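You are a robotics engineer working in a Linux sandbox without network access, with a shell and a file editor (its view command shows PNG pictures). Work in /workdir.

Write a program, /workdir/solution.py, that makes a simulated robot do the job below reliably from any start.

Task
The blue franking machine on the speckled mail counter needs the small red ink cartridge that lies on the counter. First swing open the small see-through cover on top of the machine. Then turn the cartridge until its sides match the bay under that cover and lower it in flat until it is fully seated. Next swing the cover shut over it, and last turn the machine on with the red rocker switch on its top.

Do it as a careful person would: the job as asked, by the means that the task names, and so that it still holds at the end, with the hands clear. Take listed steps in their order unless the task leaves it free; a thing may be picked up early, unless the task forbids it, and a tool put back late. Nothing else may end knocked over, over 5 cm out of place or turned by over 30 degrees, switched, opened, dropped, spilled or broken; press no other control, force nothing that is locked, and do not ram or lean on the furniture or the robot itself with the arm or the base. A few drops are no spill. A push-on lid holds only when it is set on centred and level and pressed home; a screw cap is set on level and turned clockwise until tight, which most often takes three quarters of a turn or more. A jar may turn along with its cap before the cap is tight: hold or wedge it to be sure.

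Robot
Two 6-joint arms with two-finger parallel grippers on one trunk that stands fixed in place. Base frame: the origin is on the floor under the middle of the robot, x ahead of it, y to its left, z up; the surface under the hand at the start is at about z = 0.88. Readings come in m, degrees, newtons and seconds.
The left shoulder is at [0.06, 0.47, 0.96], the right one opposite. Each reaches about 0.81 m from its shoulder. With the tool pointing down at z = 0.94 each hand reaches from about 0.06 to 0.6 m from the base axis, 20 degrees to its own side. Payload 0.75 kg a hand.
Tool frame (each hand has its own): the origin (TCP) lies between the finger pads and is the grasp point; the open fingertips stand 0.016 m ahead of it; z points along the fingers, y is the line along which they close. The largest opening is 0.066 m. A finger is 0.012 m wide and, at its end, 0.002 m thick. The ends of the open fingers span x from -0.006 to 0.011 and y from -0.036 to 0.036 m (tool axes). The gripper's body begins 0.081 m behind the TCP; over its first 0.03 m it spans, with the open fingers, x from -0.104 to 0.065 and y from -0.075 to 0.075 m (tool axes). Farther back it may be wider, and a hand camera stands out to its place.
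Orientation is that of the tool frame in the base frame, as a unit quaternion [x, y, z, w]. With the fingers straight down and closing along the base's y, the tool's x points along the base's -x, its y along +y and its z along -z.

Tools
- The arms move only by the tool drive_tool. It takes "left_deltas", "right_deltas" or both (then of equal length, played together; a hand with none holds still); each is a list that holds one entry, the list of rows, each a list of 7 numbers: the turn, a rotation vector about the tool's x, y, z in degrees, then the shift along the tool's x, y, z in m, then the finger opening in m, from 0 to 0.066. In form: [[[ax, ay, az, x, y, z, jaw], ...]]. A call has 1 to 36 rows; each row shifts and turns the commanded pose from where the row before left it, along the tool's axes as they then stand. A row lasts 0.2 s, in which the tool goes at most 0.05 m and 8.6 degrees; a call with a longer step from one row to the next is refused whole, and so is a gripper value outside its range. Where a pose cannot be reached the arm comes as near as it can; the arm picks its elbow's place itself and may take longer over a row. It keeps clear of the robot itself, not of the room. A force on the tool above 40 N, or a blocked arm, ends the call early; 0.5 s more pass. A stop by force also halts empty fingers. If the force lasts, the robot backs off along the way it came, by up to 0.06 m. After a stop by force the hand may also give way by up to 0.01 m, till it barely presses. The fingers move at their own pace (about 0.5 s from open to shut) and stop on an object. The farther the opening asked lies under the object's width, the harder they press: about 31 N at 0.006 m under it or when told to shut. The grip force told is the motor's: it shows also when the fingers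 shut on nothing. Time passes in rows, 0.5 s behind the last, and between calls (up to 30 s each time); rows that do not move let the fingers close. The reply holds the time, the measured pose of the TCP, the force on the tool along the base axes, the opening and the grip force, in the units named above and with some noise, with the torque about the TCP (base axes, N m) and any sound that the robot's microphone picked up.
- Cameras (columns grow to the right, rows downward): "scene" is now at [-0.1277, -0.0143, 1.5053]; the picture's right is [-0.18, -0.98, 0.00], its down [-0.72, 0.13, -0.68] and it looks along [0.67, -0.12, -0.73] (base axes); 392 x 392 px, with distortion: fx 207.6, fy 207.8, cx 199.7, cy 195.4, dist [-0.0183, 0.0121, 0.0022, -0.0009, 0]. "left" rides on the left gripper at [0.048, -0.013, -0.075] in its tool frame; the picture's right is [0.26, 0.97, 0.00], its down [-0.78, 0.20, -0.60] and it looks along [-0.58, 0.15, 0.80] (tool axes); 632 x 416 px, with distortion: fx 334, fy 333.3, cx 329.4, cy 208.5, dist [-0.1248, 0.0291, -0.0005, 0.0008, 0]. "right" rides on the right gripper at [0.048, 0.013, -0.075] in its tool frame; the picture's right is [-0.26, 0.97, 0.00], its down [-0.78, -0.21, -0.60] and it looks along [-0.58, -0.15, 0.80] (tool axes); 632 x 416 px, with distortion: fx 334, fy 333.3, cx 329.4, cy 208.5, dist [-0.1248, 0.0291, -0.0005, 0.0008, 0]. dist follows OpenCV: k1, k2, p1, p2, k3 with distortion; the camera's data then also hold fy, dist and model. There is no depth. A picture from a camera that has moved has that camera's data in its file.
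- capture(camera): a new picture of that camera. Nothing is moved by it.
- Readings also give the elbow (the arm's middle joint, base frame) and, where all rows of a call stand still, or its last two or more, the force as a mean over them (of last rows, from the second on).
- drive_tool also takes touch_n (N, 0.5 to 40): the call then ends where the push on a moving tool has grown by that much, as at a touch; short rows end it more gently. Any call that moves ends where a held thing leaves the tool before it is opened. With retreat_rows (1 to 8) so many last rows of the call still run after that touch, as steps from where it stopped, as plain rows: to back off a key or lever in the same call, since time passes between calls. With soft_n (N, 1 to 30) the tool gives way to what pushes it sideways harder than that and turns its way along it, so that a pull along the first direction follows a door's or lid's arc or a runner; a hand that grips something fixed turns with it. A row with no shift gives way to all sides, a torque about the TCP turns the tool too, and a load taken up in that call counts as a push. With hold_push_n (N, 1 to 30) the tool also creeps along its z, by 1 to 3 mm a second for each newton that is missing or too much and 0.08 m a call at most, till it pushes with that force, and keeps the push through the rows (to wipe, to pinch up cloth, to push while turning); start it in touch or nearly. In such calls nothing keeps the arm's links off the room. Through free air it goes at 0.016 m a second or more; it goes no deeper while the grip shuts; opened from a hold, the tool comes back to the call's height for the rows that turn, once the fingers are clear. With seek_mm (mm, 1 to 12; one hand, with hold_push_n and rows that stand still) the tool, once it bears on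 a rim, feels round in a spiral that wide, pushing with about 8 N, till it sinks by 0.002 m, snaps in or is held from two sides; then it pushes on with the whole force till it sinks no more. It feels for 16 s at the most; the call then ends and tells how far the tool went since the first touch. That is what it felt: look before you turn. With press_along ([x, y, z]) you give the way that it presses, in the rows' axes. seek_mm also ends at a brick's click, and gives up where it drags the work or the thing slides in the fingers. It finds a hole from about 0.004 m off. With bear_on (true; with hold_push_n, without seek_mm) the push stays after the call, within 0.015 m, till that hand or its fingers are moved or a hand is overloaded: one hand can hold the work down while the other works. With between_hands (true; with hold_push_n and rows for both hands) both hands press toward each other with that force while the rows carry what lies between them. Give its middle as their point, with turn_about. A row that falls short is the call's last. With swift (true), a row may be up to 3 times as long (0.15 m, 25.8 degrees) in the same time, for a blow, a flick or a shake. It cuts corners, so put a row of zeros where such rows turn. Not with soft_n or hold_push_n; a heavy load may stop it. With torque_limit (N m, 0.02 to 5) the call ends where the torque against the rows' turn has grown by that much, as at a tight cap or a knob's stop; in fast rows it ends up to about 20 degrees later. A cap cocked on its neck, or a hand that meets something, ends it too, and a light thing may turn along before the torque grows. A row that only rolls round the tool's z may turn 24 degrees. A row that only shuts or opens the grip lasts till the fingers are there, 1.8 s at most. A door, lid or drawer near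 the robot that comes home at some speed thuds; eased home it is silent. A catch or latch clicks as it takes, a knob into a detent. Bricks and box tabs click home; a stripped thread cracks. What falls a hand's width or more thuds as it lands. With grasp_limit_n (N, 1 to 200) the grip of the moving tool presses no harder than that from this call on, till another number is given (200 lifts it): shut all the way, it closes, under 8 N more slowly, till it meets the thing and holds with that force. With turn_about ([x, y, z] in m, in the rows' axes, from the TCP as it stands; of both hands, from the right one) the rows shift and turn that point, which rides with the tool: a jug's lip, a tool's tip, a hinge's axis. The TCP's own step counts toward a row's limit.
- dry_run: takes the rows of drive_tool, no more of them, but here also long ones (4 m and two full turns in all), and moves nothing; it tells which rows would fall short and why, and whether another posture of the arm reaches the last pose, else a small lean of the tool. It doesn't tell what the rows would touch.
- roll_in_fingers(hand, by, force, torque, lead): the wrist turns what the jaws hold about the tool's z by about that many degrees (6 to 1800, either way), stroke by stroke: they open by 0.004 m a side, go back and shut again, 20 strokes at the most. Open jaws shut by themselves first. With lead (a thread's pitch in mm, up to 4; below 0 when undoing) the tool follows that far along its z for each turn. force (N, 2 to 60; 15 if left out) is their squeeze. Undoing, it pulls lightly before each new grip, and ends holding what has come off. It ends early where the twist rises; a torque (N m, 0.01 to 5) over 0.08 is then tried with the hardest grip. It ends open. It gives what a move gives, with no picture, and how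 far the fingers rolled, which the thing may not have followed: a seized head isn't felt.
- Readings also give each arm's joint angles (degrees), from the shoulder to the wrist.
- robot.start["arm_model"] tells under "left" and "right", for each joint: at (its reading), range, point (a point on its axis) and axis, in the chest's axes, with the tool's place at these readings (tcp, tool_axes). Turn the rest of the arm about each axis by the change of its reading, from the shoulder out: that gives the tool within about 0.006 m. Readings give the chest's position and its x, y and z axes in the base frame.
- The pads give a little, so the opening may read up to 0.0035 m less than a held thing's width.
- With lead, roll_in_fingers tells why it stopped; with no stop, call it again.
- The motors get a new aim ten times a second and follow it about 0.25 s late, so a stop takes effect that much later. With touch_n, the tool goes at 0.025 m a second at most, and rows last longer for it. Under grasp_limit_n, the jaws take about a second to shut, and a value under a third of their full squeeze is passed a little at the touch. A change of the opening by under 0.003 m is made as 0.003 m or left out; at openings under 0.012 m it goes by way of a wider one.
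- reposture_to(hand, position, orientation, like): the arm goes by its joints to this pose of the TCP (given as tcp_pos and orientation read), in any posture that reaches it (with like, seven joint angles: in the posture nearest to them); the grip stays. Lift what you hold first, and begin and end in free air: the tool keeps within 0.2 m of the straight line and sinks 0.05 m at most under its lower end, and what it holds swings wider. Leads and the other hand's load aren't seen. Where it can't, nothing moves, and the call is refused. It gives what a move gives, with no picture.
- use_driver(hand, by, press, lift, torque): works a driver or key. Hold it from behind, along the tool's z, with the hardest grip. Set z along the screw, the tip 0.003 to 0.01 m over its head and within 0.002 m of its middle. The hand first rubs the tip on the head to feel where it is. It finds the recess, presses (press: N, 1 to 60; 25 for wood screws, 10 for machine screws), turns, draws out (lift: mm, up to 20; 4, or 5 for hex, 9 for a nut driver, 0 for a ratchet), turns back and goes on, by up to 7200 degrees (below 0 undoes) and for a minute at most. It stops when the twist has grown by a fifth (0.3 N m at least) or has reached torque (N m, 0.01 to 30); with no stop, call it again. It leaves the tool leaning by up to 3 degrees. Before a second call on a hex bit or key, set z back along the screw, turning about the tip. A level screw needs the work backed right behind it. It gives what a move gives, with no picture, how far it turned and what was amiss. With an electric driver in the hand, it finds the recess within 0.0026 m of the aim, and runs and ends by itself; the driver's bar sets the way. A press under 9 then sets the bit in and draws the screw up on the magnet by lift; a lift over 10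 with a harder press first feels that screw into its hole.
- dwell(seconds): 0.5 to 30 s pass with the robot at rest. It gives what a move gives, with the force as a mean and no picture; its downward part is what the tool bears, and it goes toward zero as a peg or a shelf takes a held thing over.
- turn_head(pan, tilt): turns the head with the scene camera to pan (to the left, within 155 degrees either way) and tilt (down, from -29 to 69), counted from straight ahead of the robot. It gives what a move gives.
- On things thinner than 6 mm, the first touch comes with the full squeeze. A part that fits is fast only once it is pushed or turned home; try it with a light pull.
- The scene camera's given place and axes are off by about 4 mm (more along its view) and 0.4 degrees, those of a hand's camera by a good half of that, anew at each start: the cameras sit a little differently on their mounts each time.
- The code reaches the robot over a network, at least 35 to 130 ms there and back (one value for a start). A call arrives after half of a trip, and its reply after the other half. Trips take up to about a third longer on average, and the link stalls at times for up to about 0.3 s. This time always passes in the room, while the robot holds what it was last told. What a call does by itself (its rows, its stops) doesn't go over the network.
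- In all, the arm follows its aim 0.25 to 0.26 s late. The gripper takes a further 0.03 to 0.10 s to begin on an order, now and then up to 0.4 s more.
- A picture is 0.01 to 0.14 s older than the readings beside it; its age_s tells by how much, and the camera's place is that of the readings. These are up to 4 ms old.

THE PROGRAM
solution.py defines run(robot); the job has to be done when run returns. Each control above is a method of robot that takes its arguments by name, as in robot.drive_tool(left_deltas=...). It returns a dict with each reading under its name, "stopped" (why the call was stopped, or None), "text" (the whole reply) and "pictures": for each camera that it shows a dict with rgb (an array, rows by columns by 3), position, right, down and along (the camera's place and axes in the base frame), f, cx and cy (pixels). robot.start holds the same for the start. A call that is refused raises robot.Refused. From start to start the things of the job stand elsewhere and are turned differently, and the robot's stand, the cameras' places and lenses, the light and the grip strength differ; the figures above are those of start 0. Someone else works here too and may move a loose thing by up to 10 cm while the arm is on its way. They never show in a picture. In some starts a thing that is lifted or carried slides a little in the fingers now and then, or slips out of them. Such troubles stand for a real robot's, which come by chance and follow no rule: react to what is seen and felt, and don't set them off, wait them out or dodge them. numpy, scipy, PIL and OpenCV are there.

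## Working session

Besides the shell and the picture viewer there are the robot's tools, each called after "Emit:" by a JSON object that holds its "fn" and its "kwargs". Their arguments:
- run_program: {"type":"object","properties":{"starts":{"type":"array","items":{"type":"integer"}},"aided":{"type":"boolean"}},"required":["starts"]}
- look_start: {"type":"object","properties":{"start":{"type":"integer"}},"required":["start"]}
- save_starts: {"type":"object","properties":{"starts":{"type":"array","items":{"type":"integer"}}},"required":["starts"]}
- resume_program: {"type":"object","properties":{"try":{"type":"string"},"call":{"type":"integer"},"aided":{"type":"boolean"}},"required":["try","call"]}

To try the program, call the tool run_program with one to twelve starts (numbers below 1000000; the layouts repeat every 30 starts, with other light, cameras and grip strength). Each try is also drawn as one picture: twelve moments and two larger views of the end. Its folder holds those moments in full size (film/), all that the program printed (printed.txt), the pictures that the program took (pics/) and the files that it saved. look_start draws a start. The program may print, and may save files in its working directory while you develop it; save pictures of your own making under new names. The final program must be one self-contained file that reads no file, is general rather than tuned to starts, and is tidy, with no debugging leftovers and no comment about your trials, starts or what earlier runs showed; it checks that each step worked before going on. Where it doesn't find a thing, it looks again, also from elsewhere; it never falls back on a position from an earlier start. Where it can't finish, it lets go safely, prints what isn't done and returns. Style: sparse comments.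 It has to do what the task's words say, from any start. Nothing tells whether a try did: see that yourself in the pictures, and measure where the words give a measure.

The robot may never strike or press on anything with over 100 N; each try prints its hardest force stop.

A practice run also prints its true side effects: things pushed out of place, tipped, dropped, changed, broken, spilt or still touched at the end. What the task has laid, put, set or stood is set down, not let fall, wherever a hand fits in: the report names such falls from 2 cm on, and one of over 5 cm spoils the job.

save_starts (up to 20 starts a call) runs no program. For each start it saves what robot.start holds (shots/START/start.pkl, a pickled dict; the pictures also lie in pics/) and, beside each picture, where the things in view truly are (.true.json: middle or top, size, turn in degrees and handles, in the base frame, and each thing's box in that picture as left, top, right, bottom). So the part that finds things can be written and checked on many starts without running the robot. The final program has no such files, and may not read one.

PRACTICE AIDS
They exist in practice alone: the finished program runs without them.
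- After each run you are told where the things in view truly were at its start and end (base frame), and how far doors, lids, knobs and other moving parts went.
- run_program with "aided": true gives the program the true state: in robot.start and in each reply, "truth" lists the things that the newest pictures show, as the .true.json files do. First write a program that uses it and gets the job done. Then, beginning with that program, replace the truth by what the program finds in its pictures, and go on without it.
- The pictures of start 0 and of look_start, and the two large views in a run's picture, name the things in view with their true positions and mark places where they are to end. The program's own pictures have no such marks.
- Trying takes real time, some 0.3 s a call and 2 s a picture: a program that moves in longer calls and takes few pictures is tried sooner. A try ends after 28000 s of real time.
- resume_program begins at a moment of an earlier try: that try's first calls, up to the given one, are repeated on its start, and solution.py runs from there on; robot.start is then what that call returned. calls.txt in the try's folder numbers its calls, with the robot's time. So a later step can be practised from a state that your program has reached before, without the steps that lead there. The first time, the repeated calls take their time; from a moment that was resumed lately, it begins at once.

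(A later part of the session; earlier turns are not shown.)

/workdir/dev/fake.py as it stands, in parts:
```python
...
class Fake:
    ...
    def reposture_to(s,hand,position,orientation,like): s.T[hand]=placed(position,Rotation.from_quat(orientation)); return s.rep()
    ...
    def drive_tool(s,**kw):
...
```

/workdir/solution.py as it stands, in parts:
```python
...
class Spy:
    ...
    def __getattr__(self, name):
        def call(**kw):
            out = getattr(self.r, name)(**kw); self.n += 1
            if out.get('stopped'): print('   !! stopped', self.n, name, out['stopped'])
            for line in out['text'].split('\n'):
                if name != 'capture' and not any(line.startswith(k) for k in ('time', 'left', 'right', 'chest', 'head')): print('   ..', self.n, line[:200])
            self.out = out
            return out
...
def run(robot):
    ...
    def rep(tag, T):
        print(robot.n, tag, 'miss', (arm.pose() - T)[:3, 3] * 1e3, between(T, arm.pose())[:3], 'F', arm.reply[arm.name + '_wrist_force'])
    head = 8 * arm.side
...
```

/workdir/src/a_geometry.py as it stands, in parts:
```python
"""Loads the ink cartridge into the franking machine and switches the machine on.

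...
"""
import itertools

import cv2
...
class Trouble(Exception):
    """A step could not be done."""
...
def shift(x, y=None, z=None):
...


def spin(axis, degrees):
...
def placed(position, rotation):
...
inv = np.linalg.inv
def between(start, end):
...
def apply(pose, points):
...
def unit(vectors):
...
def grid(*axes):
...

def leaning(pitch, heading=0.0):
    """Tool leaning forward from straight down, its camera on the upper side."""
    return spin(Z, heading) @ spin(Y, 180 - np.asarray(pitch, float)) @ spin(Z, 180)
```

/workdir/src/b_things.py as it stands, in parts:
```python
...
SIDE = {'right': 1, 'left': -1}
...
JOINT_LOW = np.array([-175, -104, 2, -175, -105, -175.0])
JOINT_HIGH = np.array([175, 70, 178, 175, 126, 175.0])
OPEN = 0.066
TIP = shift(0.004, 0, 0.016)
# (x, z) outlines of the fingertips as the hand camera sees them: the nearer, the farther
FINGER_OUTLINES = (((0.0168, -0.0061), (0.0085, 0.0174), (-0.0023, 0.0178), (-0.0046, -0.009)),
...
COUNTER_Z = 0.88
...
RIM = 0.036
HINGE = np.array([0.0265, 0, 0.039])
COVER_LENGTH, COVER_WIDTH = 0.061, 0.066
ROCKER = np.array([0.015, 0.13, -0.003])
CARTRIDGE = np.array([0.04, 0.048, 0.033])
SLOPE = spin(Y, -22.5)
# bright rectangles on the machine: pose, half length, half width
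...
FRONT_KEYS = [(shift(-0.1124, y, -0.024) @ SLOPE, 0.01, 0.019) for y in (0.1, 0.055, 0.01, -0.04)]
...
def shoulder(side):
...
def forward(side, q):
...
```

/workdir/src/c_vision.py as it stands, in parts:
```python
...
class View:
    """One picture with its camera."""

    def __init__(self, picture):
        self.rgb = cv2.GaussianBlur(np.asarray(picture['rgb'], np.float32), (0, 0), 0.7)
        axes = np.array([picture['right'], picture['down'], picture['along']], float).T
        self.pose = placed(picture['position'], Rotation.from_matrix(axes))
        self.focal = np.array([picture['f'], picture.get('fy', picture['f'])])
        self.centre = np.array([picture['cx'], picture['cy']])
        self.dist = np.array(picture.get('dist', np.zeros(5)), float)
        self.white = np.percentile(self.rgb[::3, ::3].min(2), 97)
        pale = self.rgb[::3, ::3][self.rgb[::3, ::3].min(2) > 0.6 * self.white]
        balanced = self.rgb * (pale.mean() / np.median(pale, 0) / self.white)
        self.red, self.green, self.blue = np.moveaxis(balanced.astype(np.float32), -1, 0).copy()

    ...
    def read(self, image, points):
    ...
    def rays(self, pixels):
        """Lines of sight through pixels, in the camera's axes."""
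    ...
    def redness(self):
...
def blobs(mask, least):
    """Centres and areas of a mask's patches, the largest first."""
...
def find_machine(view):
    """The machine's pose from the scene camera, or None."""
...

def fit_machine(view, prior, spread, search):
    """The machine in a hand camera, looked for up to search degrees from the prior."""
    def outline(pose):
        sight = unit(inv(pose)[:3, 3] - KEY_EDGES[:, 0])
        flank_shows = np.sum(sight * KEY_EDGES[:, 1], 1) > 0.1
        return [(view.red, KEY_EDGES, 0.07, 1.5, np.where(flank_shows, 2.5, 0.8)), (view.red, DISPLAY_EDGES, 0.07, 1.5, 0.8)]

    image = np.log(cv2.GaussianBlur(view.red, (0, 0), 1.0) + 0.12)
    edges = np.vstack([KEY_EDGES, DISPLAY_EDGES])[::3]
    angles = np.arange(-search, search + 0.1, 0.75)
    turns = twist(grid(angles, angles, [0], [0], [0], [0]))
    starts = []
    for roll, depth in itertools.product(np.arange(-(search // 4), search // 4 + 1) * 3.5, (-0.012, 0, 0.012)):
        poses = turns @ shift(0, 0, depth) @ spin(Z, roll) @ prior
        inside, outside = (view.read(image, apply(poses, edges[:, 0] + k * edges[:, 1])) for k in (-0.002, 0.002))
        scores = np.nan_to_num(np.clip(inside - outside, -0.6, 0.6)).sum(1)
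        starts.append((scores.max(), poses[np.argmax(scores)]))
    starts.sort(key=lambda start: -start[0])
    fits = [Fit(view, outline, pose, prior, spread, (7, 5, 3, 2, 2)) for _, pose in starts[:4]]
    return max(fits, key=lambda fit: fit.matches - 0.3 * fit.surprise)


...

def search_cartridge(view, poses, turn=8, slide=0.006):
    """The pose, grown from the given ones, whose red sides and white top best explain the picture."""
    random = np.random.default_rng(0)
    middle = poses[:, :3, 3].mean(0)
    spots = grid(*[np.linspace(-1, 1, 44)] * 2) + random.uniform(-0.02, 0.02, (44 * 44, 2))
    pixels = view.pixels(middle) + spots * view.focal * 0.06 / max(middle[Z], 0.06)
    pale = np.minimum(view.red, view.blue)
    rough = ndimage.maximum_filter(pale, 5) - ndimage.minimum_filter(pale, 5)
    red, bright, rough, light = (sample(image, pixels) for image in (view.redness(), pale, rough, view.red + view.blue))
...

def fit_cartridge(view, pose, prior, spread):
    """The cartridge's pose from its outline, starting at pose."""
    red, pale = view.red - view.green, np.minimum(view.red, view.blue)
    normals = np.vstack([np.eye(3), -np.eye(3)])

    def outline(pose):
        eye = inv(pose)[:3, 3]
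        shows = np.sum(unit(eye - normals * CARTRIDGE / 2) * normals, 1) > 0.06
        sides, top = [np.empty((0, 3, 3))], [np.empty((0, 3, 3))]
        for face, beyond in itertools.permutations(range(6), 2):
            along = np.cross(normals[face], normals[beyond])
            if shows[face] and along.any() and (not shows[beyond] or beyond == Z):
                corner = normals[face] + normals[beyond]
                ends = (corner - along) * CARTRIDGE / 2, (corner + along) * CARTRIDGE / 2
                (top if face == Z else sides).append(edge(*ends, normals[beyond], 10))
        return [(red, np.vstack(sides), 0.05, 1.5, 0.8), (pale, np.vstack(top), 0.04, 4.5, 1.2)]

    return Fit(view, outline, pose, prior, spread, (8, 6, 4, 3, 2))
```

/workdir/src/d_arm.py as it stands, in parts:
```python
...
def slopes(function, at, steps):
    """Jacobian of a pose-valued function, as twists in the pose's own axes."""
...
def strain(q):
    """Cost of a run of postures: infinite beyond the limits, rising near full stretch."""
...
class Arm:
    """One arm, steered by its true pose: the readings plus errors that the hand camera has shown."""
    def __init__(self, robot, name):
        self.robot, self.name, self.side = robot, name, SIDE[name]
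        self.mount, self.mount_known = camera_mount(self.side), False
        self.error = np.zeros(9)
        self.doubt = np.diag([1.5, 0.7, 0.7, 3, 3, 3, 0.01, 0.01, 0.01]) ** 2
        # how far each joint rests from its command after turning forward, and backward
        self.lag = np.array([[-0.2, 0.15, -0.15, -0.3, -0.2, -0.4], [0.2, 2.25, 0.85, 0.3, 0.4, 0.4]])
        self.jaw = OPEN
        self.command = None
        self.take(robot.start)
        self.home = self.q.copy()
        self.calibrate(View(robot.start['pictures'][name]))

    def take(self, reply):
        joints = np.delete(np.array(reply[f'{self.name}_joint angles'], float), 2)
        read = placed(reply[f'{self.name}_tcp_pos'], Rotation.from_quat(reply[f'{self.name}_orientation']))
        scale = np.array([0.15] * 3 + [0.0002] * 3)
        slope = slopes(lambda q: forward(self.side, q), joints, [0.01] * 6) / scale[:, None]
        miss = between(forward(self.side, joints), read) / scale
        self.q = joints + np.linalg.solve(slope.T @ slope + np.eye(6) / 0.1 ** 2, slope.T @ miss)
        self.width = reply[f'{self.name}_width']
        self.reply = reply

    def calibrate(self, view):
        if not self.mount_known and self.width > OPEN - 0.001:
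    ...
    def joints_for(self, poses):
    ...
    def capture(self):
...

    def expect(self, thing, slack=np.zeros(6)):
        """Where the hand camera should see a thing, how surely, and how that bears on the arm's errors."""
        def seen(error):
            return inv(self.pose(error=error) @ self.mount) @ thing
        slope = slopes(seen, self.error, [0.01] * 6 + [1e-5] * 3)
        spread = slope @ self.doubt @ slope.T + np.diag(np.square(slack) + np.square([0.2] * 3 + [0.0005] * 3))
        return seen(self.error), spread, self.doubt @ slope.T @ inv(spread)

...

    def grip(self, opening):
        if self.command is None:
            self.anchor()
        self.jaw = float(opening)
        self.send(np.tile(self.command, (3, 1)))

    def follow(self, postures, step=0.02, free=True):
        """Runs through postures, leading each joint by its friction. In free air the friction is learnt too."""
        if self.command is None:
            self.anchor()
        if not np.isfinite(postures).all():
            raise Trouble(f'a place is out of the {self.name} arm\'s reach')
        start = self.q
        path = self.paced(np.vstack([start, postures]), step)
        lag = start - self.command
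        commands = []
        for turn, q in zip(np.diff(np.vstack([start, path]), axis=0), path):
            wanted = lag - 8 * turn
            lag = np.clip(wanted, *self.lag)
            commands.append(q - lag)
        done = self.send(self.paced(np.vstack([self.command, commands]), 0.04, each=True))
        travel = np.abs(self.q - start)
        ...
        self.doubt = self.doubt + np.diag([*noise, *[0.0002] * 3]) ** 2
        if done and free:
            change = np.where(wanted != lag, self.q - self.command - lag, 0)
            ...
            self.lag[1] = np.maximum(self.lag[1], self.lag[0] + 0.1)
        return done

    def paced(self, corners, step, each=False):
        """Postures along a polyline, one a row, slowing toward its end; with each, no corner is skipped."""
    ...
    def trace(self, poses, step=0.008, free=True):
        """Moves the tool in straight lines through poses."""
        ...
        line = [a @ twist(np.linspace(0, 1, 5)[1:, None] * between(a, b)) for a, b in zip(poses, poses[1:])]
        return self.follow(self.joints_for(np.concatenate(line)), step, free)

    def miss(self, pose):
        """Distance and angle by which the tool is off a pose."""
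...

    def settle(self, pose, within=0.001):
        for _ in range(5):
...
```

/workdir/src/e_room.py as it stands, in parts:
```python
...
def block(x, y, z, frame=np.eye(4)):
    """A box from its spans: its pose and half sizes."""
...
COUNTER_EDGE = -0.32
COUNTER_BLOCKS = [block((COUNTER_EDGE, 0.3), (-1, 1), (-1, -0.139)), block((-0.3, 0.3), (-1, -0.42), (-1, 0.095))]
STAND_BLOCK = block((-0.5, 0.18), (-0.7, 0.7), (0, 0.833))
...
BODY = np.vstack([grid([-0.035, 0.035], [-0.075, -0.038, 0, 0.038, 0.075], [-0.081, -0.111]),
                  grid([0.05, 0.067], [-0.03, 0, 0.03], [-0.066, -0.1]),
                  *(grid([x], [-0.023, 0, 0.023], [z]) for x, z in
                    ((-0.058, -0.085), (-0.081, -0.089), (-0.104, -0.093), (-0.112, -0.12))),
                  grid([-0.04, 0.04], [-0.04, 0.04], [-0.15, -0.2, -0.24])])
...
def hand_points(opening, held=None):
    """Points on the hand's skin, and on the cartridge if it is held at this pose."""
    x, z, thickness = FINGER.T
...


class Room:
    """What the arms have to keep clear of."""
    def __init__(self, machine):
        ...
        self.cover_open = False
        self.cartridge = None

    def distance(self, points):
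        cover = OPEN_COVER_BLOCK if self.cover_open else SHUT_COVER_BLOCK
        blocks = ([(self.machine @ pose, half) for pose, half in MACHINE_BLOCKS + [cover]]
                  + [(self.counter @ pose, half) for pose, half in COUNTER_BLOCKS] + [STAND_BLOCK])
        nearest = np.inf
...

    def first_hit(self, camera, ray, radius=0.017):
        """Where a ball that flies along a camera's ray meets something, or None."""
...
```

View /workdir/dev/m.png

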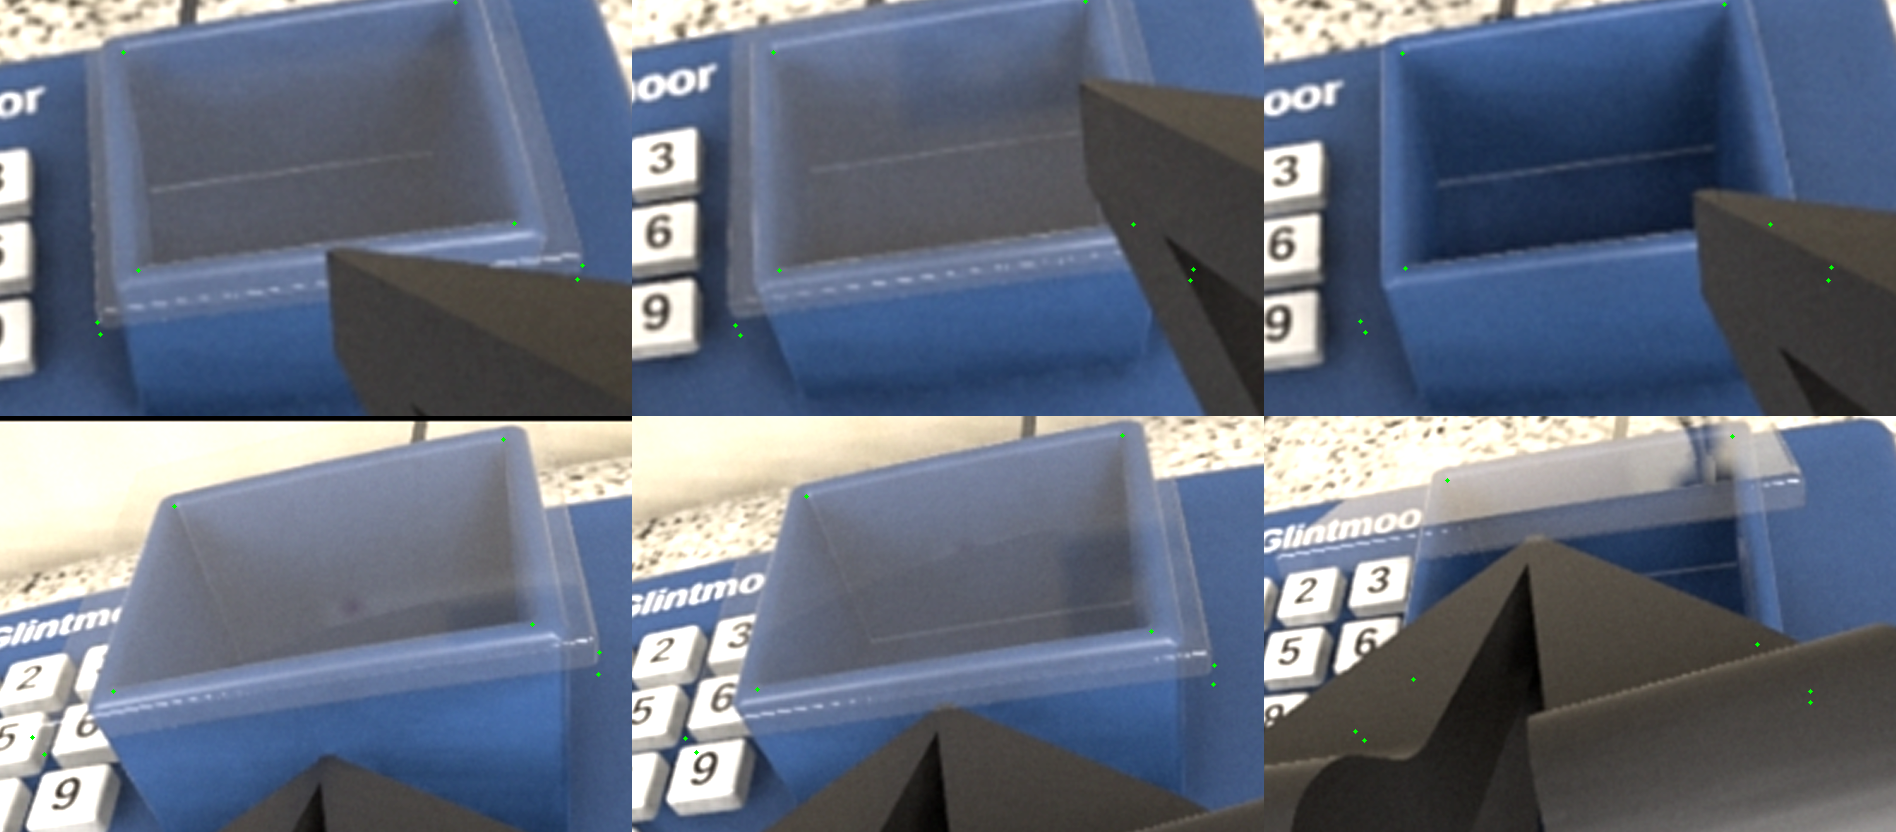

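```bash
cd /workdir; python3 - <<'E'
s=open('src/d_arm.py').read()
old=s[s.index("    def expect(self"):s.index("    def grip(self")]
new='''    def camera(self, error=None):
        return self.pose(error=error) @ self.mount

    def expect(self, thing, slack):
        """Where the hand camera should see a thing, how surely, and how that bears on the arm's errors."""
        slope = slopes(lambda error: inv(self.camera(error)) @ thing, self.error, [0.01] * 6 + [1e-5] * 3)
        spread = slope @ self.doubt @ slope.T + np.diag(np.square(slack) + np.square([0.2] * 3 + [0.0005] * 3))
        return inv(self.camera()) @ thing, spread, slope

    def learn(self, fit, thing, slack):
        """Corrects the arm's errors by a fit of a thing whose pose is known up to slack; gives the thing's pose."""
        prior, spread, slope = self.expect(thing, slack)
        gain = self.doubt @ slope.T @ inv(spread)
        self.error = self.error + gain @ between(prior, fit.pose)
        self.doubt = self.doubt - gain @ (spread - fit.spread) @ gain.T
        return self.camera() @ fit.pose

    def anchor(self):
        """Makes the commanded pose known, by commanding the place where the arm rests."""
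        self.command = self.q - self.lag.mean(0)
        pose = forward(self.side, self.command)
        with contextlib.suppress(self.robot.Refused):
            self.take(self.robot.reposture_to(hand=self.name, position=pose[:3, 3].tolist(),
                                              orientation=Rotation.from_matrix(pose[:3, :3]).as_quat().tolist(),
                                              like=np.insert(self.command, 2, 0).tolist()))

    def send(self, commands):
        """Plays one row for each commanded posture."""
        poses = forward(self.side, np.vstack([self.command, commands]))
        rows = [[*map(float, row), self.jaw] for row in between(poses[:-1], poses[1:])]
        self.command = None
        for first in range(0, len(rows), 36):
            try:
                self.take(self.robot.drive_tool(**{f'{self.name}_deltas': [rows[first:first + 36]]}))
            except self.robot.Refused as refusal:
                raise Trouble(f'the {self.name} arm refused a move: {refusal}') from None
            if self.reply['stopped']:
                raise Trouble(f'the {self.name} arm stopped: {self.reply["stopped"]}')
        self.command = commands[-1]

'''
s=s.replace(old,new)
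s=s.replace("        done = self.send(self.paced(np.vstack([self.command, commands]), 0.04, each=True))","        self.send(self.paced(np.vstack([self.command, commands]), 0.04, each=True))")
s=s.replace("        if done and free:","        if free:").replace("        return done\n","")
s=s.replace("        return self.follow(self.joints_for(np.concatenate(line)), step, free)","        self.follow(self.joints_for(np.concatenate(line)), step, free)")
old=s[s.index("    def settle(self"):]
new='''    def settle(self, pose, within=0.001, free=True):
        for _ in range(4):
            distance, angle = self.miss(pose)
            if distance < within and angle < 800 * within:
                return
            self.trace(pose, free=free)
        if self.miss(pose)[0] > within + 0.004:
            raise Trouble(f'the {self.name} hand is held up')

    def push(self, rest, point, force):
        """Leans with a point of the tool, from the posture rest, with about this upward force."""
        levers = (apply(self.pose(rest + 0.01 * np.eye(6)), [point]) - apply(self.pose(rest), [point]))[:, 0, Z] / 0.01
        self.follow([rest + force * levers * np.degrees(1) ** 2 / STIFFNESS], 0.005, free=False)

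'''
s=s.replace(old,new)
s=s.replace("        self.reply = reply\n","        self.reply = reply\n        self.clicks += 'click' in reply['text']\n")
s=s.replace("        self.command = None\n        self.take(robot.start)","        self.command = None\n        self.clicks = 0\n        self.take(robot.start)")
open('src/d_arm.py','w').write(s)
s=open('src/a_geometry.py').read()
s=s.replace("import itertools\n","import contextlib\nimport itertools\n")
s=s.replace('''def leaning(''','''def laid_flat(pose):
    """The pose tipped so that its steepest axis stands upright, and which axis that is."""
    axis = np.argmax(np.abs(pose[Z, :3]))
    tip, _ = Rotation.align_vectors([[0, 0, np.sign(pose[Z, axis])]], [pose[:3, axis]])
    return placed(pose[:3, 3], tip * Rotation.from_matrix(pose[:3, :3])), axis


def leaning(''')
open('src/a_geometry.py','w').write(s)
s=open('src/b_things.py').read()
s=s.replace("OPEN = 0.066\nTIP = shift(0.004, 0, 0.016)\n","STIFFNESS = np.array([200, 400, 400, 100, 100, 50])\nOPEN = 0.066\nUPPER_TIP, LOWER_TIP = np.array([0.009, 0, 0.016]), np.array([-0.002, 0, 0.016])\n")
s=s.replace("COVER_LENGTH, COVER_WIDTH = 0.061, 0.066\n","")
s=s.replace("SLOPE = spin","RESTING = np.array([*spin(X, [0, 180, 90, -90]), *spin(Y, [90, -90])])\nSLOPE = spin")
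open('src/b_things.py','w').write(s)
s=open('src/c_vision.py').read()
s=s.rstrip('\n')+'''


def haze(view, machine, points):
    """How grey the blue casing looks at these points; the cover greys it."""
    red, blue = (view.read(image, apply(machine, points)) for image in (view.red, view.blue))
    return np.where(blue > 0.12, (red + 0.03) / (blue + 0.03), np.nan)


def bay_is_bare(view, machine):
    rim = grid([-0.025, 0.025], np.linspace(-0.02, 0.02, 9), [RIM - 0.001])
    wall = grid([-0.027], np.linspace(-0.02, 0.02, 9), [0.008, 0.014])
    return np.nanmedian(haze(view, machine, rim)) - np.nanmedian(haze(view, machine, wall)) < 0.1


def cover_angle(view, machine):
    """The angle of a cover that is nearly shut, from its front edge; None if that isn't seen."""
    angles = np.arange(-3, 9, 0.25)
    lip = grid([-0.0605], np.linspace(-0.024, 0.024, 25), [-0.0015])
    above, below = (haze(view, machine @ shift(HINGE) @ spin(Y, angles + step), lip) for step in (1.2, -1.2))
    steps = np.nan_to_num(np.clip(above - below, -0.3, 0.3)).mean(1)
    return angles[np.argmax(steps)] if steps.max() > 0.04 else None

'''
open('src/c_vision.py','w').write(s)
s=open('src/e_room.py').read()
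s=s.replace("        self.cartridge = None\n","")
s=s.replace("def distance(self, points):","def distance(self, points, extra=()):").replace("+ [STAND_BLOCK])","+ [STAND_BLOCK, *extra])")
s=s.replace("COUNTER_BLOCKS = [block((COUNTER_EDGE, 0.3), (-1, 1), (-1, -0.139))","COUNTER_BLOCKS = [block((COUNTER_EDGE, 0.3), (-1, 0.69), (-1, -0.139))")
s=s.rstrip('\n')+'''

    def cost(self, arm, runs, points, gap=0.006):
        """Cost of runs of tool poses: infinite out of reach or nearer to anything than gap."""
        cost = strain(arm.joints_for(runs))
        reached = np.flatnonzero(np.isfinite(cost))
        for first in range(0, len(reached), 500):
            some = reached[first:first + 500]
            nearest = self.distance(apply(runs[some], points)).min((1, 2))
            cost[some] += np.where(nearest < gap, np.inf, np.maximum(gap + 0.008 - nearest, 0) / 0.004)
        return cost

    def route(self, arm, goal, points, extra):
        """Postures that lead to the goal over everything, raised at the shoulder as far as needed."""
        for rises in sorted(itertools.product((0, 6, 12, 20, 30, 45), repeat=2), key=sum):
            corners = np.array([arm.q, arm.q, goal, goal])
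            corners[1:3, 1] -= rises
            path = np.concatenate([np.linspace(a, b, n) for a, b, n in zip(corners, corners[1:], (6, 30, 6))])
            poses = arm.pose(path)
            gaps = self.distance(apply(poses, points), extra).min(1)
            way = np.r_[0, np.cumsum(np.linalg.norm(np.diff(poses[:, :3, 3], axis=0), axis=1))]
            needed = np.minimum(gaps[0] + 0.25 * way, gaps[-1] + 0.25 * (way[-1] - way)) - 0.004
            if (gaps > np.minimum(needed, 0.04)).all() and (path > JOINT_LOW).all():
                return corners[1:]
        raise Trouble(f'there is no free way for the {arm.name} arm')

'''
open('src/e_room.py','w').write(s)
E
cat > src/f_job.py <<'E'
# ---------------------------------------------------------------- the job

# how far the machine may be from where it was last seen: on arriving, and while working at it
ARRIVING, WORKING = np.array([0, 0, 3, 0.015, 0.015, 0]), np.array([0, 0, 0.7, 0.002, 0.002, 0])
# tool poses in the cartridge's frame: across any two faces, and the shallow ones that go with it into the bay
ANY_GRIPS = np.concatenate([RESTING[k] @ spin(Z, turn) @ spin(Y, np.arange(0, 360, 10)) @ shift(-0.004, 0, -0.015)
                            for k, turn in itertools.product((0, 2), (0, 90, 180, 270)) if (k, turn % 180) != (2, 90)])
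BAY_PITCHES = np.arange(35, 76, 5)
BAY_GRIPS = shift(-0.001, 0, CARTRIDGE[Z] / 2 - 0.011) @ leaning(BAY_PITCHES) @ shift(-LOWER_TIP)
BEFORE_BAY, OVER_BAY, IN_BAY = shift(-0.065, 0, 0.07), shift(0, 0, 0.059), shift(0, 0, 0.032)
SEATED = shift(0, 0, CARTRIDGE[Z] / 2)


def backed_off(poses):
    return shift(0, 0, 0.015) @ poses @ shift(0.012, 0, -0.045)


def span(grips):
    """The cartridge's width between the fingers."""
    return np.abs(grips[..., :3, Y]) @ CARTRIDGE


def on_arc(angle, radius):
    return shift(HINGE) @ spin(Y, angle) @ shift(-np.asarray(radius, float), 0, 0) @ spin(Y, -np.asarray(angle))


class Job:
    def __init__(self, robot):
        self.robot = robot
        self.arms = [Arm(robot, name) for name in SIDE]
        self.busy = self.room = None
        self.cartridge = self.held = None
        self.luck = np.random.default_rng(0)
        self.setbacks = 0

    # ------------------------------------------------------------ getting about

    def cheapest(self, costs, what):
        """Index of the lowest cost; after setbacks the choice varies."""
        if not np.isfinite(costs).any():
            raise Trouble(f'{what} is out of reach')
        costs = costs + self.luck.uniform(0, min(0.3 * self.setbacks, 1), np.shape(costs))
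        return np.unravel_index(np.argmin(costs), np.shape(costs))

    def travel(self, arm, goal):
        """Takes an arm to a pose or a posture by a free way, with the other arm parked."""
        if self.busy not in (None, arm):
            self.park()
        self.busy = arm
        q = arm.joints_for(goal) if goal.ndim == 2 else goal
        if not np.isfinite(q).all():
            raise Trouble(f'a place is out of the {arm.name} arm\'s reach')
        lying = [(self.cartridge, CARTRIDGE / 2)] if self.cartridge is not None else []
        arm.follow(self.room.route(arm, q, hand_points(arm.width, self.held), lying), 0.035)
        if arm.miss(arm.pose(q))[0] > 0.025:
            arm.command = None
            raise Trouble(f'the {arm.name} arm did not get through')

    def park(self):
        if self.busy:
            self.travel(self.busy, self.busy.home)
        self.busy = None

    def stance(self, runs, bias, what):
        """The arm and the run of poses, given for the right arm in the machine's frame, that suit best."""
        mirror = np.diag([1.0, -1, 1, 1])
        sided = [runs, runs.copy()]
        sided[1][..., :3, :3] = (mirror @ runs @ mirror)[..., :3, :3]
        costs = np.array([self.room.cost(arm, self.room.machine @ own, BODY, 0.012) + bias + 0.4 * (arm is not self.busy)
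                          for arm, own in zip(self.arms, sided)])
        side, index = self.cheapest(costs, what)
        return self.arms[side], sided[side][index]

    def recover(self):
        """Gets the hand clear after a setback; a cartridge that it still holds is set down."""
        self.setbacks += 1
        arm = self.busy
        if arm is None:
            return
        with contextlib.suppress(Trouble):
            if self.held is None or arm.width < 0.02:
                self.held = None
                if arm.width > 0.02:
                    arm.grip(OPEN)
                arm.trace(shift(0, 0, 0.02) @ arm.pose() @ shift(0, 0, -0.03), free=False)
            else:
                arm.follow([arm.q - [0, 4, 0, 0, 0, 0]], 0.008, free=False)
                self.set_down(arm, self.resting_place(arm, inv(self.held)[None])[1])

    # ------------------------------------------------------------ finding things

    def scene_views(self):
        """Pictures from the head: as it stands, then with the arms parked and from other angles."""
        yield View(self.robot.capture(camera='scene')['pictures']['scene'])
        self.park()
        for pan, tilt in ((0, 48), (25, 52), (-25, 52), (0, 62), (0, 38)):
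            self.robot.turn_head(pan=pan, tilt=tilt)
            yield View(self.robot.capture(camera='scene')['pictures']['scene'])

    def locate_machine(self):
        for view in self.scene_views():
            machine = find_machine(view)
            if machine is not None:
                self.room = self.room or Room(machine)
                self.room.machine = machine
                return
        raise Trouble('the franking machine is not in sight')

    def sight_machine(self, arm, slack=WORKING):
        """Looks at the machine with the hand; gives the picture and the machine's pose in it, or None."""
        view = arm.capture()
        prior, spread, _ = arm.expect(self.room.machine, slack)
        fit = fit_machine(view, prior, spread, 9 if slack is ARRIVING else 3)
        if fit.matches < (100 if slack is ARRIVING else 70):
            return None
        self.room.machine = laid_flat(arm.learn(fit, self.room.machine, slack))[0]
        return view, fit.pose

    def visit_machine(self, arm):
        """Brings the open hand to where it sees the whole top of the machine."""
        for _ in range(3):
            spots = grid([-0.085, -0.11, -0.14], [0.02, 0.06, 0.1], [0.1], [62, 72], [8 * arm.side, 20 * arm.side])
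            places = shift(spots[:, :3]) @ leaning(spots[:, 3], spots[:, 4])
            costs = self.room.cost(arm, self.room.machine @ places[:, None], BODY) + np.abs(spots - spots[0]) @ [10, 8, 0, 0.03, 0.02]
            if arm.jaw != OPEN:
                arm.grip(OPEN)
            self.travel(arm, self.room.machine @ places[self.cheapest(costs, 'the machine')])
            sight = self.sight_machine(arm, ARRIVING)
            if sight:
                return sight
            self.setbacks += 1
            self.park()
            self.locate_machine()
        raise Trouble('the hand camera does not find the machine')

    def align(self, arm, place):
        """Brings the tool to a place in the machine's frame, by sight."""
        self.travel(arm, self.room.machine @ place)
        seen = False
        for _ in range(3):
            if not self.sight_machine(arm):
                break
            seen = True
            near = arm.miss(self.room.machine @ place)[0] < 0.003
            arm.settle(self.room.machine @ place)
            if near:
                break
        if not seen:
            raise Trouble('the machine is not where it was')

    def red_patches(self, view, camera):
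        """Places on the counter or the machine where a picture shows red of about the cartridge's size."""
        places = []
        for pixel, area in blobs(view.redness() > 0.6, 4):
            place = self.room.first_hit(camera, view.rays(pixel)[0])
            if place is not None:
                local = apply(inv(self.room.machine), [place])[0]
                size = area * (np.linalg.norm(place - camera[:3, 3]) / view.focal[0]) ** 2
                control = min(np.linalg.norm(local - spot) for spot in (ROCKER, FRONT_KEYS[3][0][:3, 3])) < 0.035
                if (2.5e-4 if control else 1e-4) < size < 3.5e-3 and -0.38 < local[Y] < 0.66 and place[Z] > COUNTER_Z:
                    places.append(place + 0.015 * unit((place - camera[:3, 3]) * [1, 1, 0]))
        return places

    def see_cartridge(self, arm, view, starts):
        """Looks for the cartridge round these poses, and keeps its pose if it is there."""
        rough = search_cartridge(view, inv(arm.camera()) @ starts)
        fit = fit_cartridge(view, rough, rough, np.diag([8] * 3 + [0.008] * 3) ** 2)
        if fit.share < 0.5:
            return False
        self.cartridge = arm.camera() @ fit.pose
        flat, axis = laid_flat(self.cartridge)
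        flat[Z, 3] = COUNTER_Z + CARTRIDGE[axis] / 2
        slack = np.r_[30 * np.eye(3)[axis], 0.03 * (1 - np.eye(3)[axis])]
        prior, spread, _ = arm.expect(flat, slack)
        off = between(prior, fit.pose)
        if off @ inv(spread + 4 * fit.spread) @ off < 25:
            self.cartridge = laid_flat(arm.learn(fit_cartridge(view, fit.pose, prior, spread), flat, slack))[0]
        return True

    def survey(self, arm, place):
        """Looks aslant with the hand at a place; True if the cartridge is there or near it."""
        options = grid([-25, -10, 0, 65], np.arange(0, 360, 15), [1, 1.4])
        poses = shift(place) @ leaning(options[:, 0], options[:, 1]) @ shift(options[:, 2:] * [0.05, 0, -0.09])
        costs = self.room.cost(arm, poses[:, None], hand_points(OPEN), 0.035)
        costs += np.nan_to_num(np.abs(arm.joints_for(poses) - arm.q).max(1)) / 150 + options[:, 2] + np.abs(options[:, 0] + 10) / 60
        if arm.jaw != OPEN:
            arm.grip(OPEN)
        self.travel(arm, poses[self.cheapest(costs, 'the cartridge')])
        view = arm.capture()
        turns = grid(np.arange(0, 180, 15), *[[-0.012, 0, 0.012]] * 2)
        starts = (shift(turns[:, 1], turns[:, 2], 0) @ spin(Z, turns[:, 0]))[:, None] @ RESTING
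        return any(self.see_cartridge(arm, view, shift(patch) @ starts.reshape(-1, 4, 4))
                   for patch in self.red_patches(view, arm.camera())[:3])

    def locate_cartridge(self):
        """Finds the cartridge with the head and then with a hand; gives the arm that has seen it."""
        def places():
            if self.cartridge is not None:
                yield self.cartridge[:3, 3]
            for view in self.scene_views():
                yield from self.red_patches(view, view.pose)[:2]

        for place in places():
            reach = [np.linalg.norm(place - shoulder(arm.side)) - 0.1 * (arm is self.loader) for arm in self.arms]
            arm = self.arms[np.argmin(reach)]
            if self.survey(arm, place):
                return arm
            self.cartridge = None
        raise Trouble('the ink cartridge is not in sight')

    # ------------------------------------------------------------ handling the cartridge

    def bay_costs(self, arm):
        runs = self.room.machine @ np.array([BEFORE_BAY, OVER_BAY, IN_BAY]) @ BAY_GRIPS[:, None]
        return self.room.cost(arm, runs, BODY, 0.004) + np.abs(BAY_PITCHES - 44) / 40

    @property
    def loader(self):
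        """The arm that reaches the bay best."""
        return min(self.arms, key=lambda arm: self.bay_costs(arm).min())

    def grip_costs(self, arm, poses, width):
        runs = np.stack([backed_off(poses), poses, shift(0, 0, 0.03) @ poses], 1)
        return self.room.cost(arm, runs, hand_points(width + 0.016))

    def loading_grips(self, cartridges):
        """Grips that serve for the bay, and their costs on cartridges that lie label up."""
        arm = self.loader
        grips = np.concatenate([BAY_GRIPS, spin(Z, 180) @ BAY_GRIPS])
        costs = self.grip_costs(arm, (cartridges[:, None] @ grips).reshape(-1, 4, 4), CARTRIDGE[Y]).reshape(len(cartridges), -1)
        return grips, np.where(cartridges[:, Z, Z, None] > 0.9, costs + np.tile(self.bay_costs(arm), 2), np.inf)

    def resting_place(self, arm, grips, grip_costs=0.0):
        """The grip and the pose on the counter that bring the cartridge nearest to being taken for the bay."""
        spots = grid([0.06, 0.085], np.linspace(-0.2, 0.2, 9), np.arange(0, 360, 15))
        x, y = apply(self.room.counter, [[COUNTER_EDGE, -self.room.counter[Y, 3], 0]])[0, :2]
        places = (shift(x + spots[:, 0], y + spots[:, 1], COUNTER_Z) @ spin(Z, spots[:, 2]))[:, None] @ RESTING
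        places = places.reshape(-1, 4, 4)
        places[:, Z, 3] += np.abs(places[:, Z, :3]) @ CARTRIDGE / 2
        to_go = 30 - 15 * places[:, Z, Z] + 20 * np.abs(places[:, Y, 3] + 0.1 * self.loader.side)
        upright = places[:, Z, Z] > 0.9
        to_go[upright] = np.minimum(to_go[upright], self.loading_grips(places[upright])[1].min(1))
        best = np.full(len(grips), np.inf), np.zeros(len(grips), int)
        for level in (upright, ~upright):
            for index, grip in enumerate(grips):
                costs = self.grip_costs(arm, places[level] @ grip, span(grip)) + to_go[level]
                best[0][index], best[1][index] = costs.min(), np.flatnonzero(level)[np.argmin(costs)]
            if np.isfinite(best[0]).any():
                break
        index, = self.cheapest(best[0] + grip_costs, 'a place to set the cartridge down')
        return grips[index], places[best[1][index]]

    def pick(self, arm, grip):
        width = span(grip)
        self.travel(arm, backed_off(self.cartridge @ grip))
        for _ in range(4):
            before = self.cartridge
            if not self.see_cartridge(arm, arm.capture(), before @ shift(grid(*[[-0.012, 0, 0.012]] * 2, [0]))):
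                raise Trouble('the cartridge is not where it was')
            self.cartridge = min(self.cartridge @ spin(Z, [0, 180]), key=lambda pose: np.linalg.norm(between(before, pose)[:3]))
            if not np.isfinite(self.grip_costs(arm, (self.cartridge @ grip)[None], width - 0.008)).all():
                raise Trouble('the cartridge can no longer be taken this way')
            distance, angle = arm.miss(backed_off(self.cartridge @ grip))
            if distance < 0.006 and angle < 4:
                break
            arm.trace(backed_off(self.cartridge @ grip))
        arm.jaw = min(width + 0.016, OPEN)
        arm.trace(self.cartridge @ grip, free=False)
        arm.settle(self.cartridge @ grip, 0.0012, free=False)
        arm.grip(0)
        if not width - 0.005 < arm.width < width + 0.002:
            raise Trouble('the fingers did not close on the cartridge as planned')
        self.held, self.cartridge = inv(grip), None
        arm.trace(shift(0, 0, 0.03) @ arm.pose())

    def check_hold(self, arm, view):
        """Measures how the cartridge sits in the fingers; False if the picture does not tell."""
        if arm.width < 0.02:
            raise Trouble('the cartridge has slipped out')
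        prior, across = inv(arm.mount) @ self.held, np.abs(self.held[Y, :3]).round()
        spread = np.diag(np.r_[1.5 + 9 * across, 0.006 - 0.005 * across]) ** 2
        fit = fit_cartridge(view, search_cartridge(view, prior[None], 5, 0.004), prior, spread)
        if fit.share > 0.6:
            self.held = arm.mount @ fit.pose
        return fit.share > 0.6

    def set_down(self, arm, place):
        self.travel(arm, shift(0, 0, 0.03) @ place @ inv(self.held))
        self.check_hold(arm, arm.capture())
        arm.settle(shift(0, 0, 0.02) @ place @ inv(self.held), 0.002)
        for depth in (0.004, 0.01, 0.018, 0.026):
            pose = shift(0, 0, -depth) @ place @ inv(self.held)
            arm.trace(pose, 0.005, free=False)
            if arm.pose()[Z, 3] > pose[Z, 3] + 0.003:
                break
        arm.trace(arm.pose(), free=False)
        self.cartridge, self.held = arm.pose() @ self.held, None
        arm.grip(min(arm.width + 0.018, OPEN))
        arm.trace(backed_off(arm.pose()))

    def restage(self, arm):
        """Lays the cartridge where the loading arm can take it the way it needs."""
        costs = np.full(len(ANY_GRIPS), np.inf)
        for width in CARTRIDGE:
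            alike = np.isclose(span(ANY_GRIPS), width)
            costs[alike] = self.grip_costs(arm, self.cartridge @ ANY_GRIPS[alike], width)
        usable = np.isfinite(costs)
        grip, place = self.resting_place(arm, ANY_GRIPS[usable], costs[usable])
        self.pick(arm, grip)
        self.set_down(arm, place)

    def insert(self, arm):
        self.held = min(self.held @ spin(Z, [0, 180]), key=lambda held: inv(held)[X, Z] * -1)
        self.align(arm, BEFORE_BAY @ inv(self.held))
        if not self.check_hold(arm, arm.capture()):
            raise Trouble('the cartridge in the fingers can not be made out')
        arm.trace(self.room.machine @ np.array([BEFORE_BAY, OVER_BAY]) @ inv(self.held))
        arm.settle(self.room.machine @ OVER_BAY @ inv(self.held))
        self.sight_machine(arm)
        self.check_hold(arm, arm.capture())
        arm.settle(self.room.machine @ OVER_BAY @ inv(self.held))
        tip = apply(inv(self.held), [LOWER_TIP, UPPER_TIP])[:, Z].min()
        bottom = self.room.machine @ shift(0, 0, max(RIM + 0.001 - tip, CARTRIDGE[Z] / 2)) @ inv(self.held)
        arm.trace(bottom, 0.004, free=False)
        if arm.miss(bottom)[0] > 0.005:
            raise Trouble('the cartridge catches on the bay')
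        self.held = None
        arm.grip(0.06)
        arm.trace(shift(-0.03, 0, 0.025) @ arm.pose())

    def is_seated(self, arm):
        """Whether the cartridge lies flat on the bay's floor."""
        self.align(arm, shift(-0.04, 0, 0.07) @ leaning(60, 8 * arm.side))
        view, machine = self.sight_machine(arm)
        prior = machine @ SEATED
        fit = fit_cartridge(view, search_cartridge(view, prior[None], 5, 0.004), prior, np.diag([6] * 3 + [0.005] * 3) ** 2)
        off = between(prior, fit.pose)
        return fit.share > 0.5 and off[5] < 0.004 and np.linalg.norm(off[:2]) < 6

    # ------------------------------------------------------------ the steps

    def open_cover(self):
        options = grid([70, 75, 80], [8, 14, 20, 28])
        angles = np.linspace(20, 101, 10)
        places = np.array([shift(-0.055, 0, 0.03), shift(-0.0295, 0, 0.029), *on_arc(angles, 0.054 - 8e-5 * angles), shift(-0.03, 0, 0.09)])
        runs = places @ (leaning(*options.T) @ shift(-UPPER_TIP))[:, None]
        arm, run = self.stance(runs, (options - options[0]) @ [0.04, 0.02], 'the cover')
        self.visit_machine(arm)
        self.align(arm, run[0])
        arm.grip(0)
        arm.trace(self.room.machine @ run[1], 0.005, free=False)
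        arm.trace(self.room.machine @ shift(0, 0, 0.008) @ run[1], 0.004, free=False)
        rest = arm.q
        for force in (10, 15, 20, 26, 32):
            arm.push(rest, UPPER_TIP, force)
            if arm.pose()[Z, 3] > (self.room.machine @ run[1])[Z, 3] + 0.016:
                break
        else:
            raise Trouble('the cover does not give way')
        height = (inv(self.room.machine) @ arm.pose())[Z, 3]
        arm.trace(self.room.machine @ run[2:-1][run[2:-1, Z, 3] > min(height, run[6, Z, 3])], 0.006, free=False)
        self.room.cover_open = True
        arm.trace(self.room.machine @ run[-1])
        if not bay_is_bare(*self.visit_machine(arm)):
            self.room.cover_open = False
            raise Trouble('the cover is still over the bay')

    def load_cartridge(self):
        for _ in range(6):
            arm = self.locate_cartridge()
            grips, costs = self.loading_grips(self.cartridge[None])
            if costs.min() < self.bay_costs(self.loader).min() + 2.5:
                if arm is not self.loader and not self.survey(self.loader, self.cartridge[:3, 3]):
                    continue
                arm = self.loader
                grips, costs = self.loading_grips(self.cartridge[None])
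                self.pick(arm, grips[self.cheapest(costs[0], 'the cartridge')])
                self.insert(arm)
                if not self.is_seated(arm):
                    raise Trouble('the cartridge is not seated')
                return
            self.restage(arm)
        raise Trouble('the cartridge can not be taken the way the bay needs')

    def press(self, arm, forces, done):
        """Presses down with the closed fingertips, ever harder, till done says so."""
        rest = arm.q
        for force in forces:
            arm.push(rest, LOWER_TIP, -force)
            if done():
                break

    def shut_cover(self):
        options = grid(np.arange(45, 76, 5), [8, 14, 20, 28, 35])
        angles = np.linspace(100, 14, 11)
        dragging = np.array([on_arc(60, 0.085), on_arc(100, 0.075), *on_arc(angles, 0.058)]) @ (leaning(*options.T) @ shift(0.003, 0, -0.008))[:, None]
        pressing = shift(-0.027, 0, [0.06, 0.042]) @ (leaning(*options.T) @ shift(-LOWER_TIP))[:, None]
        arm, run = self.stance(np.concatenate([dragging, pressing], 1), (options - options[0]) @ [0.04, 0.02], 'the cover')
        self.visit_machine(arm)
        self.align(arm, shift(-0.03, 0, 0.02) @ run[-2])
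        arm.grip(0)
        arm.trace(self.room.machine @ run[:2], 0.012)
        arm.settle(self.room.machine @ run[1], 0.0015)
        arm.trace(self.room.machine @ run[2:-2], 0.005, free=False)
        self.room.cover_open = False
        arm.trace(self.room.machine @ run[-2])
        arm.settle(self.room.machine @ run[-2])
        clicks = arm.clicks
        arm.trace(self.room.machine @ run[-1], 0.004, free=False)
        self.press(arm, (8, 13, 18, 24, 30), lambda: arm.clicks > clicks)
        arm.trace(self.room.machine @ run[-2])
        angle = cover_angle(*self.visit_machine(arm))
        if angle is None or angle > 2:
            self.room.cover_open = angle is None
            raise Trouble('the cover has not caught')

    def switch_on(self):
        options = grid(np.arange(40, 71, 5), [0, 8, 14, 20, 28, 35])
        places = shift(ROCKER + [[-0.03, 0, 0.05], [0.008, 0, 0.022], [0.008, 0, 0.006]])
        runs = places @ (leaning(*options.T) @ shift(-LOWER_TIP))[:, None]
        arm, run = self.stance(runs, (options - options[0]) @ [0.03, 0.01], 'the switch')
        self.visit_machine(arm)
        self.align(arm, run[0])
        arm.grip(0)
        arm.trace(self.room.machine @ run[1])
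        arm.settle(self.room.machine @ run[1])
        self.sight_machine(arm)
        arm.settle(self.room.machine @ run[1])
        clicks = arm.clicks
        arm.trace(self.room.machine @ run[2], 0.004, free=False)
        self.press(arm, (5, 9, 14, 20), lambda: arm.clicks > clicks)
        arm.trace(self.room.machine @ run[0])
        self.visit_machine(arm)


def run(robot):
    job = Job(robot)
    steps = [('find the machine', job.locate_machine, 1), ('open the cover', job.open_cover, 3),
             ('seat the cartridge', job.load_cartridge, 8), ('shut the cover', job.shut_cover, 3),
             ('switch the machine on', job.switch_on, 3)]
    for number, (_, step, attempts) in enumerate(steps):
        for _ in range(attempts):
            try:
                step()
                break
            except Trouble as trouble:
                reason = trouble
                job.recover()
        else:
            print(f'Not done: {", ".join(name for name, _, _ in steps[number:])} ({reason}).')
            break
    with contextlib.suppress(Trouble):
        job.park()
E
cat > dev/log.py <<'E'


import pickle, time, sys, traceback, zlib
np.set_printoptions(precision=1, suppress=True, linewidth=200)
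LOG = []
class Spy:
    def __init__(self, robot):
        self.r = robot; self.start = robot.start; self.Refused = robot.Refused; self.n = 0; self.t = 0; self.truth = {}
    def __getattr__(self, name):
        def call(**kw):
            try: out = getattr(self.r, name)(**kw)
            except self.Refused as e:
                P('!! refused', name, str(e)[:200]); raise
            self.n += 1; self.t = out.get('time', self.t)
            if out.get('stopped'): P('!! stopped', name, out['stopped'])
            for line in out['text'].split('\n'):
                if name != 'capture' and not any(line.startswith(k) for k in ('time', 'left', 'right', 'chest', 'head')): P('..', line[:200])
            for t in out.get('truth') or []: self.truth[t['name']] = t
            self.out = out
            return out
        return call
SPY = None
def P(*a): print(f'{SPY.n:3d} {SPY.t:5.0f}', *a)
def tr(key, field='now'): return next((t.get(field) for t in SPY.out.get('truth') or [] if key in t['name']), None)
def where(d=2): return '<'.join(f.name for f in traceback.extract_stack()[::-1] if f.name not in ('where', 'wrapped', '<genexpr>', '<lambda>') and not f.name.startswith('log_'))[:200].split('<run')[0]
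def six(m): return f'{m[:3]} {m[3:] * 1e3}'
def wrap(owner, name):
    def deco(f):
        orig = getattr(owner, name) if owner else globals()[name]
        def wrapped(*a, **k): return f(orig, *a, **k)
        if owner: setattr(owner, name, wrapped)
        else: globals()[name] = wrapped
    return deco
@wrap(Trouble, '__init__')
def log_(orig, self, *a): P('## TROUBLE', *a, '@', where())
@wrap(Arm, 'capture')
def log_(orig, self):
    v = orig(self); pic = dict(SPY.out['pictures'][self.name]); 
    LOG.append(dict(n=SPY.n, tag=where(), pic=pic, truth=SPY.out.get('truth'), mount=self.mount, arm=self.name, camera=self.camera(), fits=[])); return v
@wrap(None, 'fit_machine')
def log_(orig, view, prior, spread, search):
    f = orig(view, prior, spread, search); LOG[-1]['fits'].append(('machine', prior, spread, f.pose, f.matches))
    P(f'M[{len(LOG) - 1}]', f.matches, 'sur %.1f' % f.surprise, six(between(prior, f.pose)), 'cov', tr('cover'), 'sw', tr('switch'), where().split('<', 1)[1]); return f
@wrap(None, 'fit_cartridge')
def log_(orig, view, pose, prior, spread):
    f = orig(view, pose, prior, spread); LOG[-1]['fits'].append(('cart', prior, spread, f.pose, f.share, pose))
    P(f'C[{len(LOG) - 1}]', '%.2f' % f.share, 'sur %.1f' % f.surprise, six(between(prior, f.pose)), where()); return f
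@wrap(Job, 'see_cartridge')
def log_(orig, self, arm, view, starts):
    ok = orig(self, arm, view, starts)
    if ok: c = self.cartridge; P('   cart', arm.name, c[:3, 3] * 1e3, 'yaw %.1f up %.2f' % (np.degrees(np.arctan2(c[1, 1], c[0, 1])), c[2, 2]), 'true', tr('cartridge', 'centre'), tr('cartridge', 'yaw'))
    return ok
def pitch_head(T): return 'pitch %.0f head %.0f cam %s' % (np.degrees(np.arccos(-T[2, 2])), np.degrees(np.arctan2(T[1, 2], T[0, 2])), 'top' if T[2, 0] > 0 else 'low')
@wrap(Job, 'pick')
def log_(orig, self, arm, grip):
    P('PICK', arm.name, pitch_head(self.cartridge @ grip), 'span %.3f' % span(grip), arm.joints_for(self.cartridge @ grip)); orig(self, arm, grip); P('   width', arm.width)
@wrap(Job, 'set_down')
def log_(orig, self, arm, place):
    P('SET', place[:3, 3] * 1e3, 'up %.1f' % place[2, 2], pitch_head(place @ inv(self.held)), arm.joints_for(place @ inv(self.held))); orig(self, arm, place); P('   set off', (self.cartridge - place)[:3, 3] * 1e3)
@wrap(Job, 'stance')
def log_(orig, self, runs, bias, what):
    arm, run = orig(self, runs, bias, what); P('STANCE', what, arm.name, pitch_head(run[0])); return arm, run
@wrap(Job, 'check_hold')
def log_(orig, self, arm, view):
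    ok = orig(self, arm, view); g = inv(self.held); P('   hold', ok, 'tip', apply(g, [LOWER_TIP])[0] * 1e3, pitch_head(g), 'w', arm.width); return ok
@wrap(Arm, 'push')
def log_(orig, self, rest, point, force):
    orig(self, rest, point, force); r = self.reply
    P('push', force, 'moved', (apply(self.pose(), [point]) - apply(self.pose(rest), [point]))[0] * 1e3, 'lag', np.round(self.q - self.command, 2).tolist(), 'F', r[self.name + '_wrist_force'])
    PUSH.append((self.side, self.q, self.command, r[self.name + '_wrist_force'], r[self.name + '_torque']))
PUSH = []
@wrap(Arm, 'trace')
def log_(orig, self, poses, step=0.008, free=True):
    orig(self, poses, step, free)
    T = np.reshape(poses, (-1, 4, 4))[-1]
    if not free: P('   trace miss', (self.pose() - T)[:3, 3] * 1e3, between(T, self.pose())[:3], where().split('<')[0])
for _n in ('cover_angle', 'bay_is_bare'):
    @wrap(None, _n)
    def log_(orig, *a):
        r = orig(*a); P('  ', orig.__name__, r); return r
@wrap(None, 'run')
def log_(orig, robot):
    global SPY
    SPY = Spy(robot)
    try: orig(SPY)
    finally:
        for e in LOG: e['pic'].pop('rgb')
        pickle.dump(LOG, open('log.pkl', 'wb')); pickle.dump(PUSH, open('push.pkl', 'wb'))
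E
cat > dev/build.sh <<'E'
cd /workdir
python3 - "$@" <<'P'
import glob,sys
parts=[open(f).read().strip('\n') for f in sorted(glob.glob('src/*.py'))]
s='\n\n\n'.join(parts)+'\n'
for f in sys.argv[1:]: s+=open(f).read()
open('solution.py','w').write(s)
compile(s,'solution.py','exec')
P
E
sh dev/build.sh dev/log.py; wc -l solution.py; python3 -m pyflakes solution.py 2>&1 | head
```

```text
1222 solution.py
python3.13: No module named pyflakes
```

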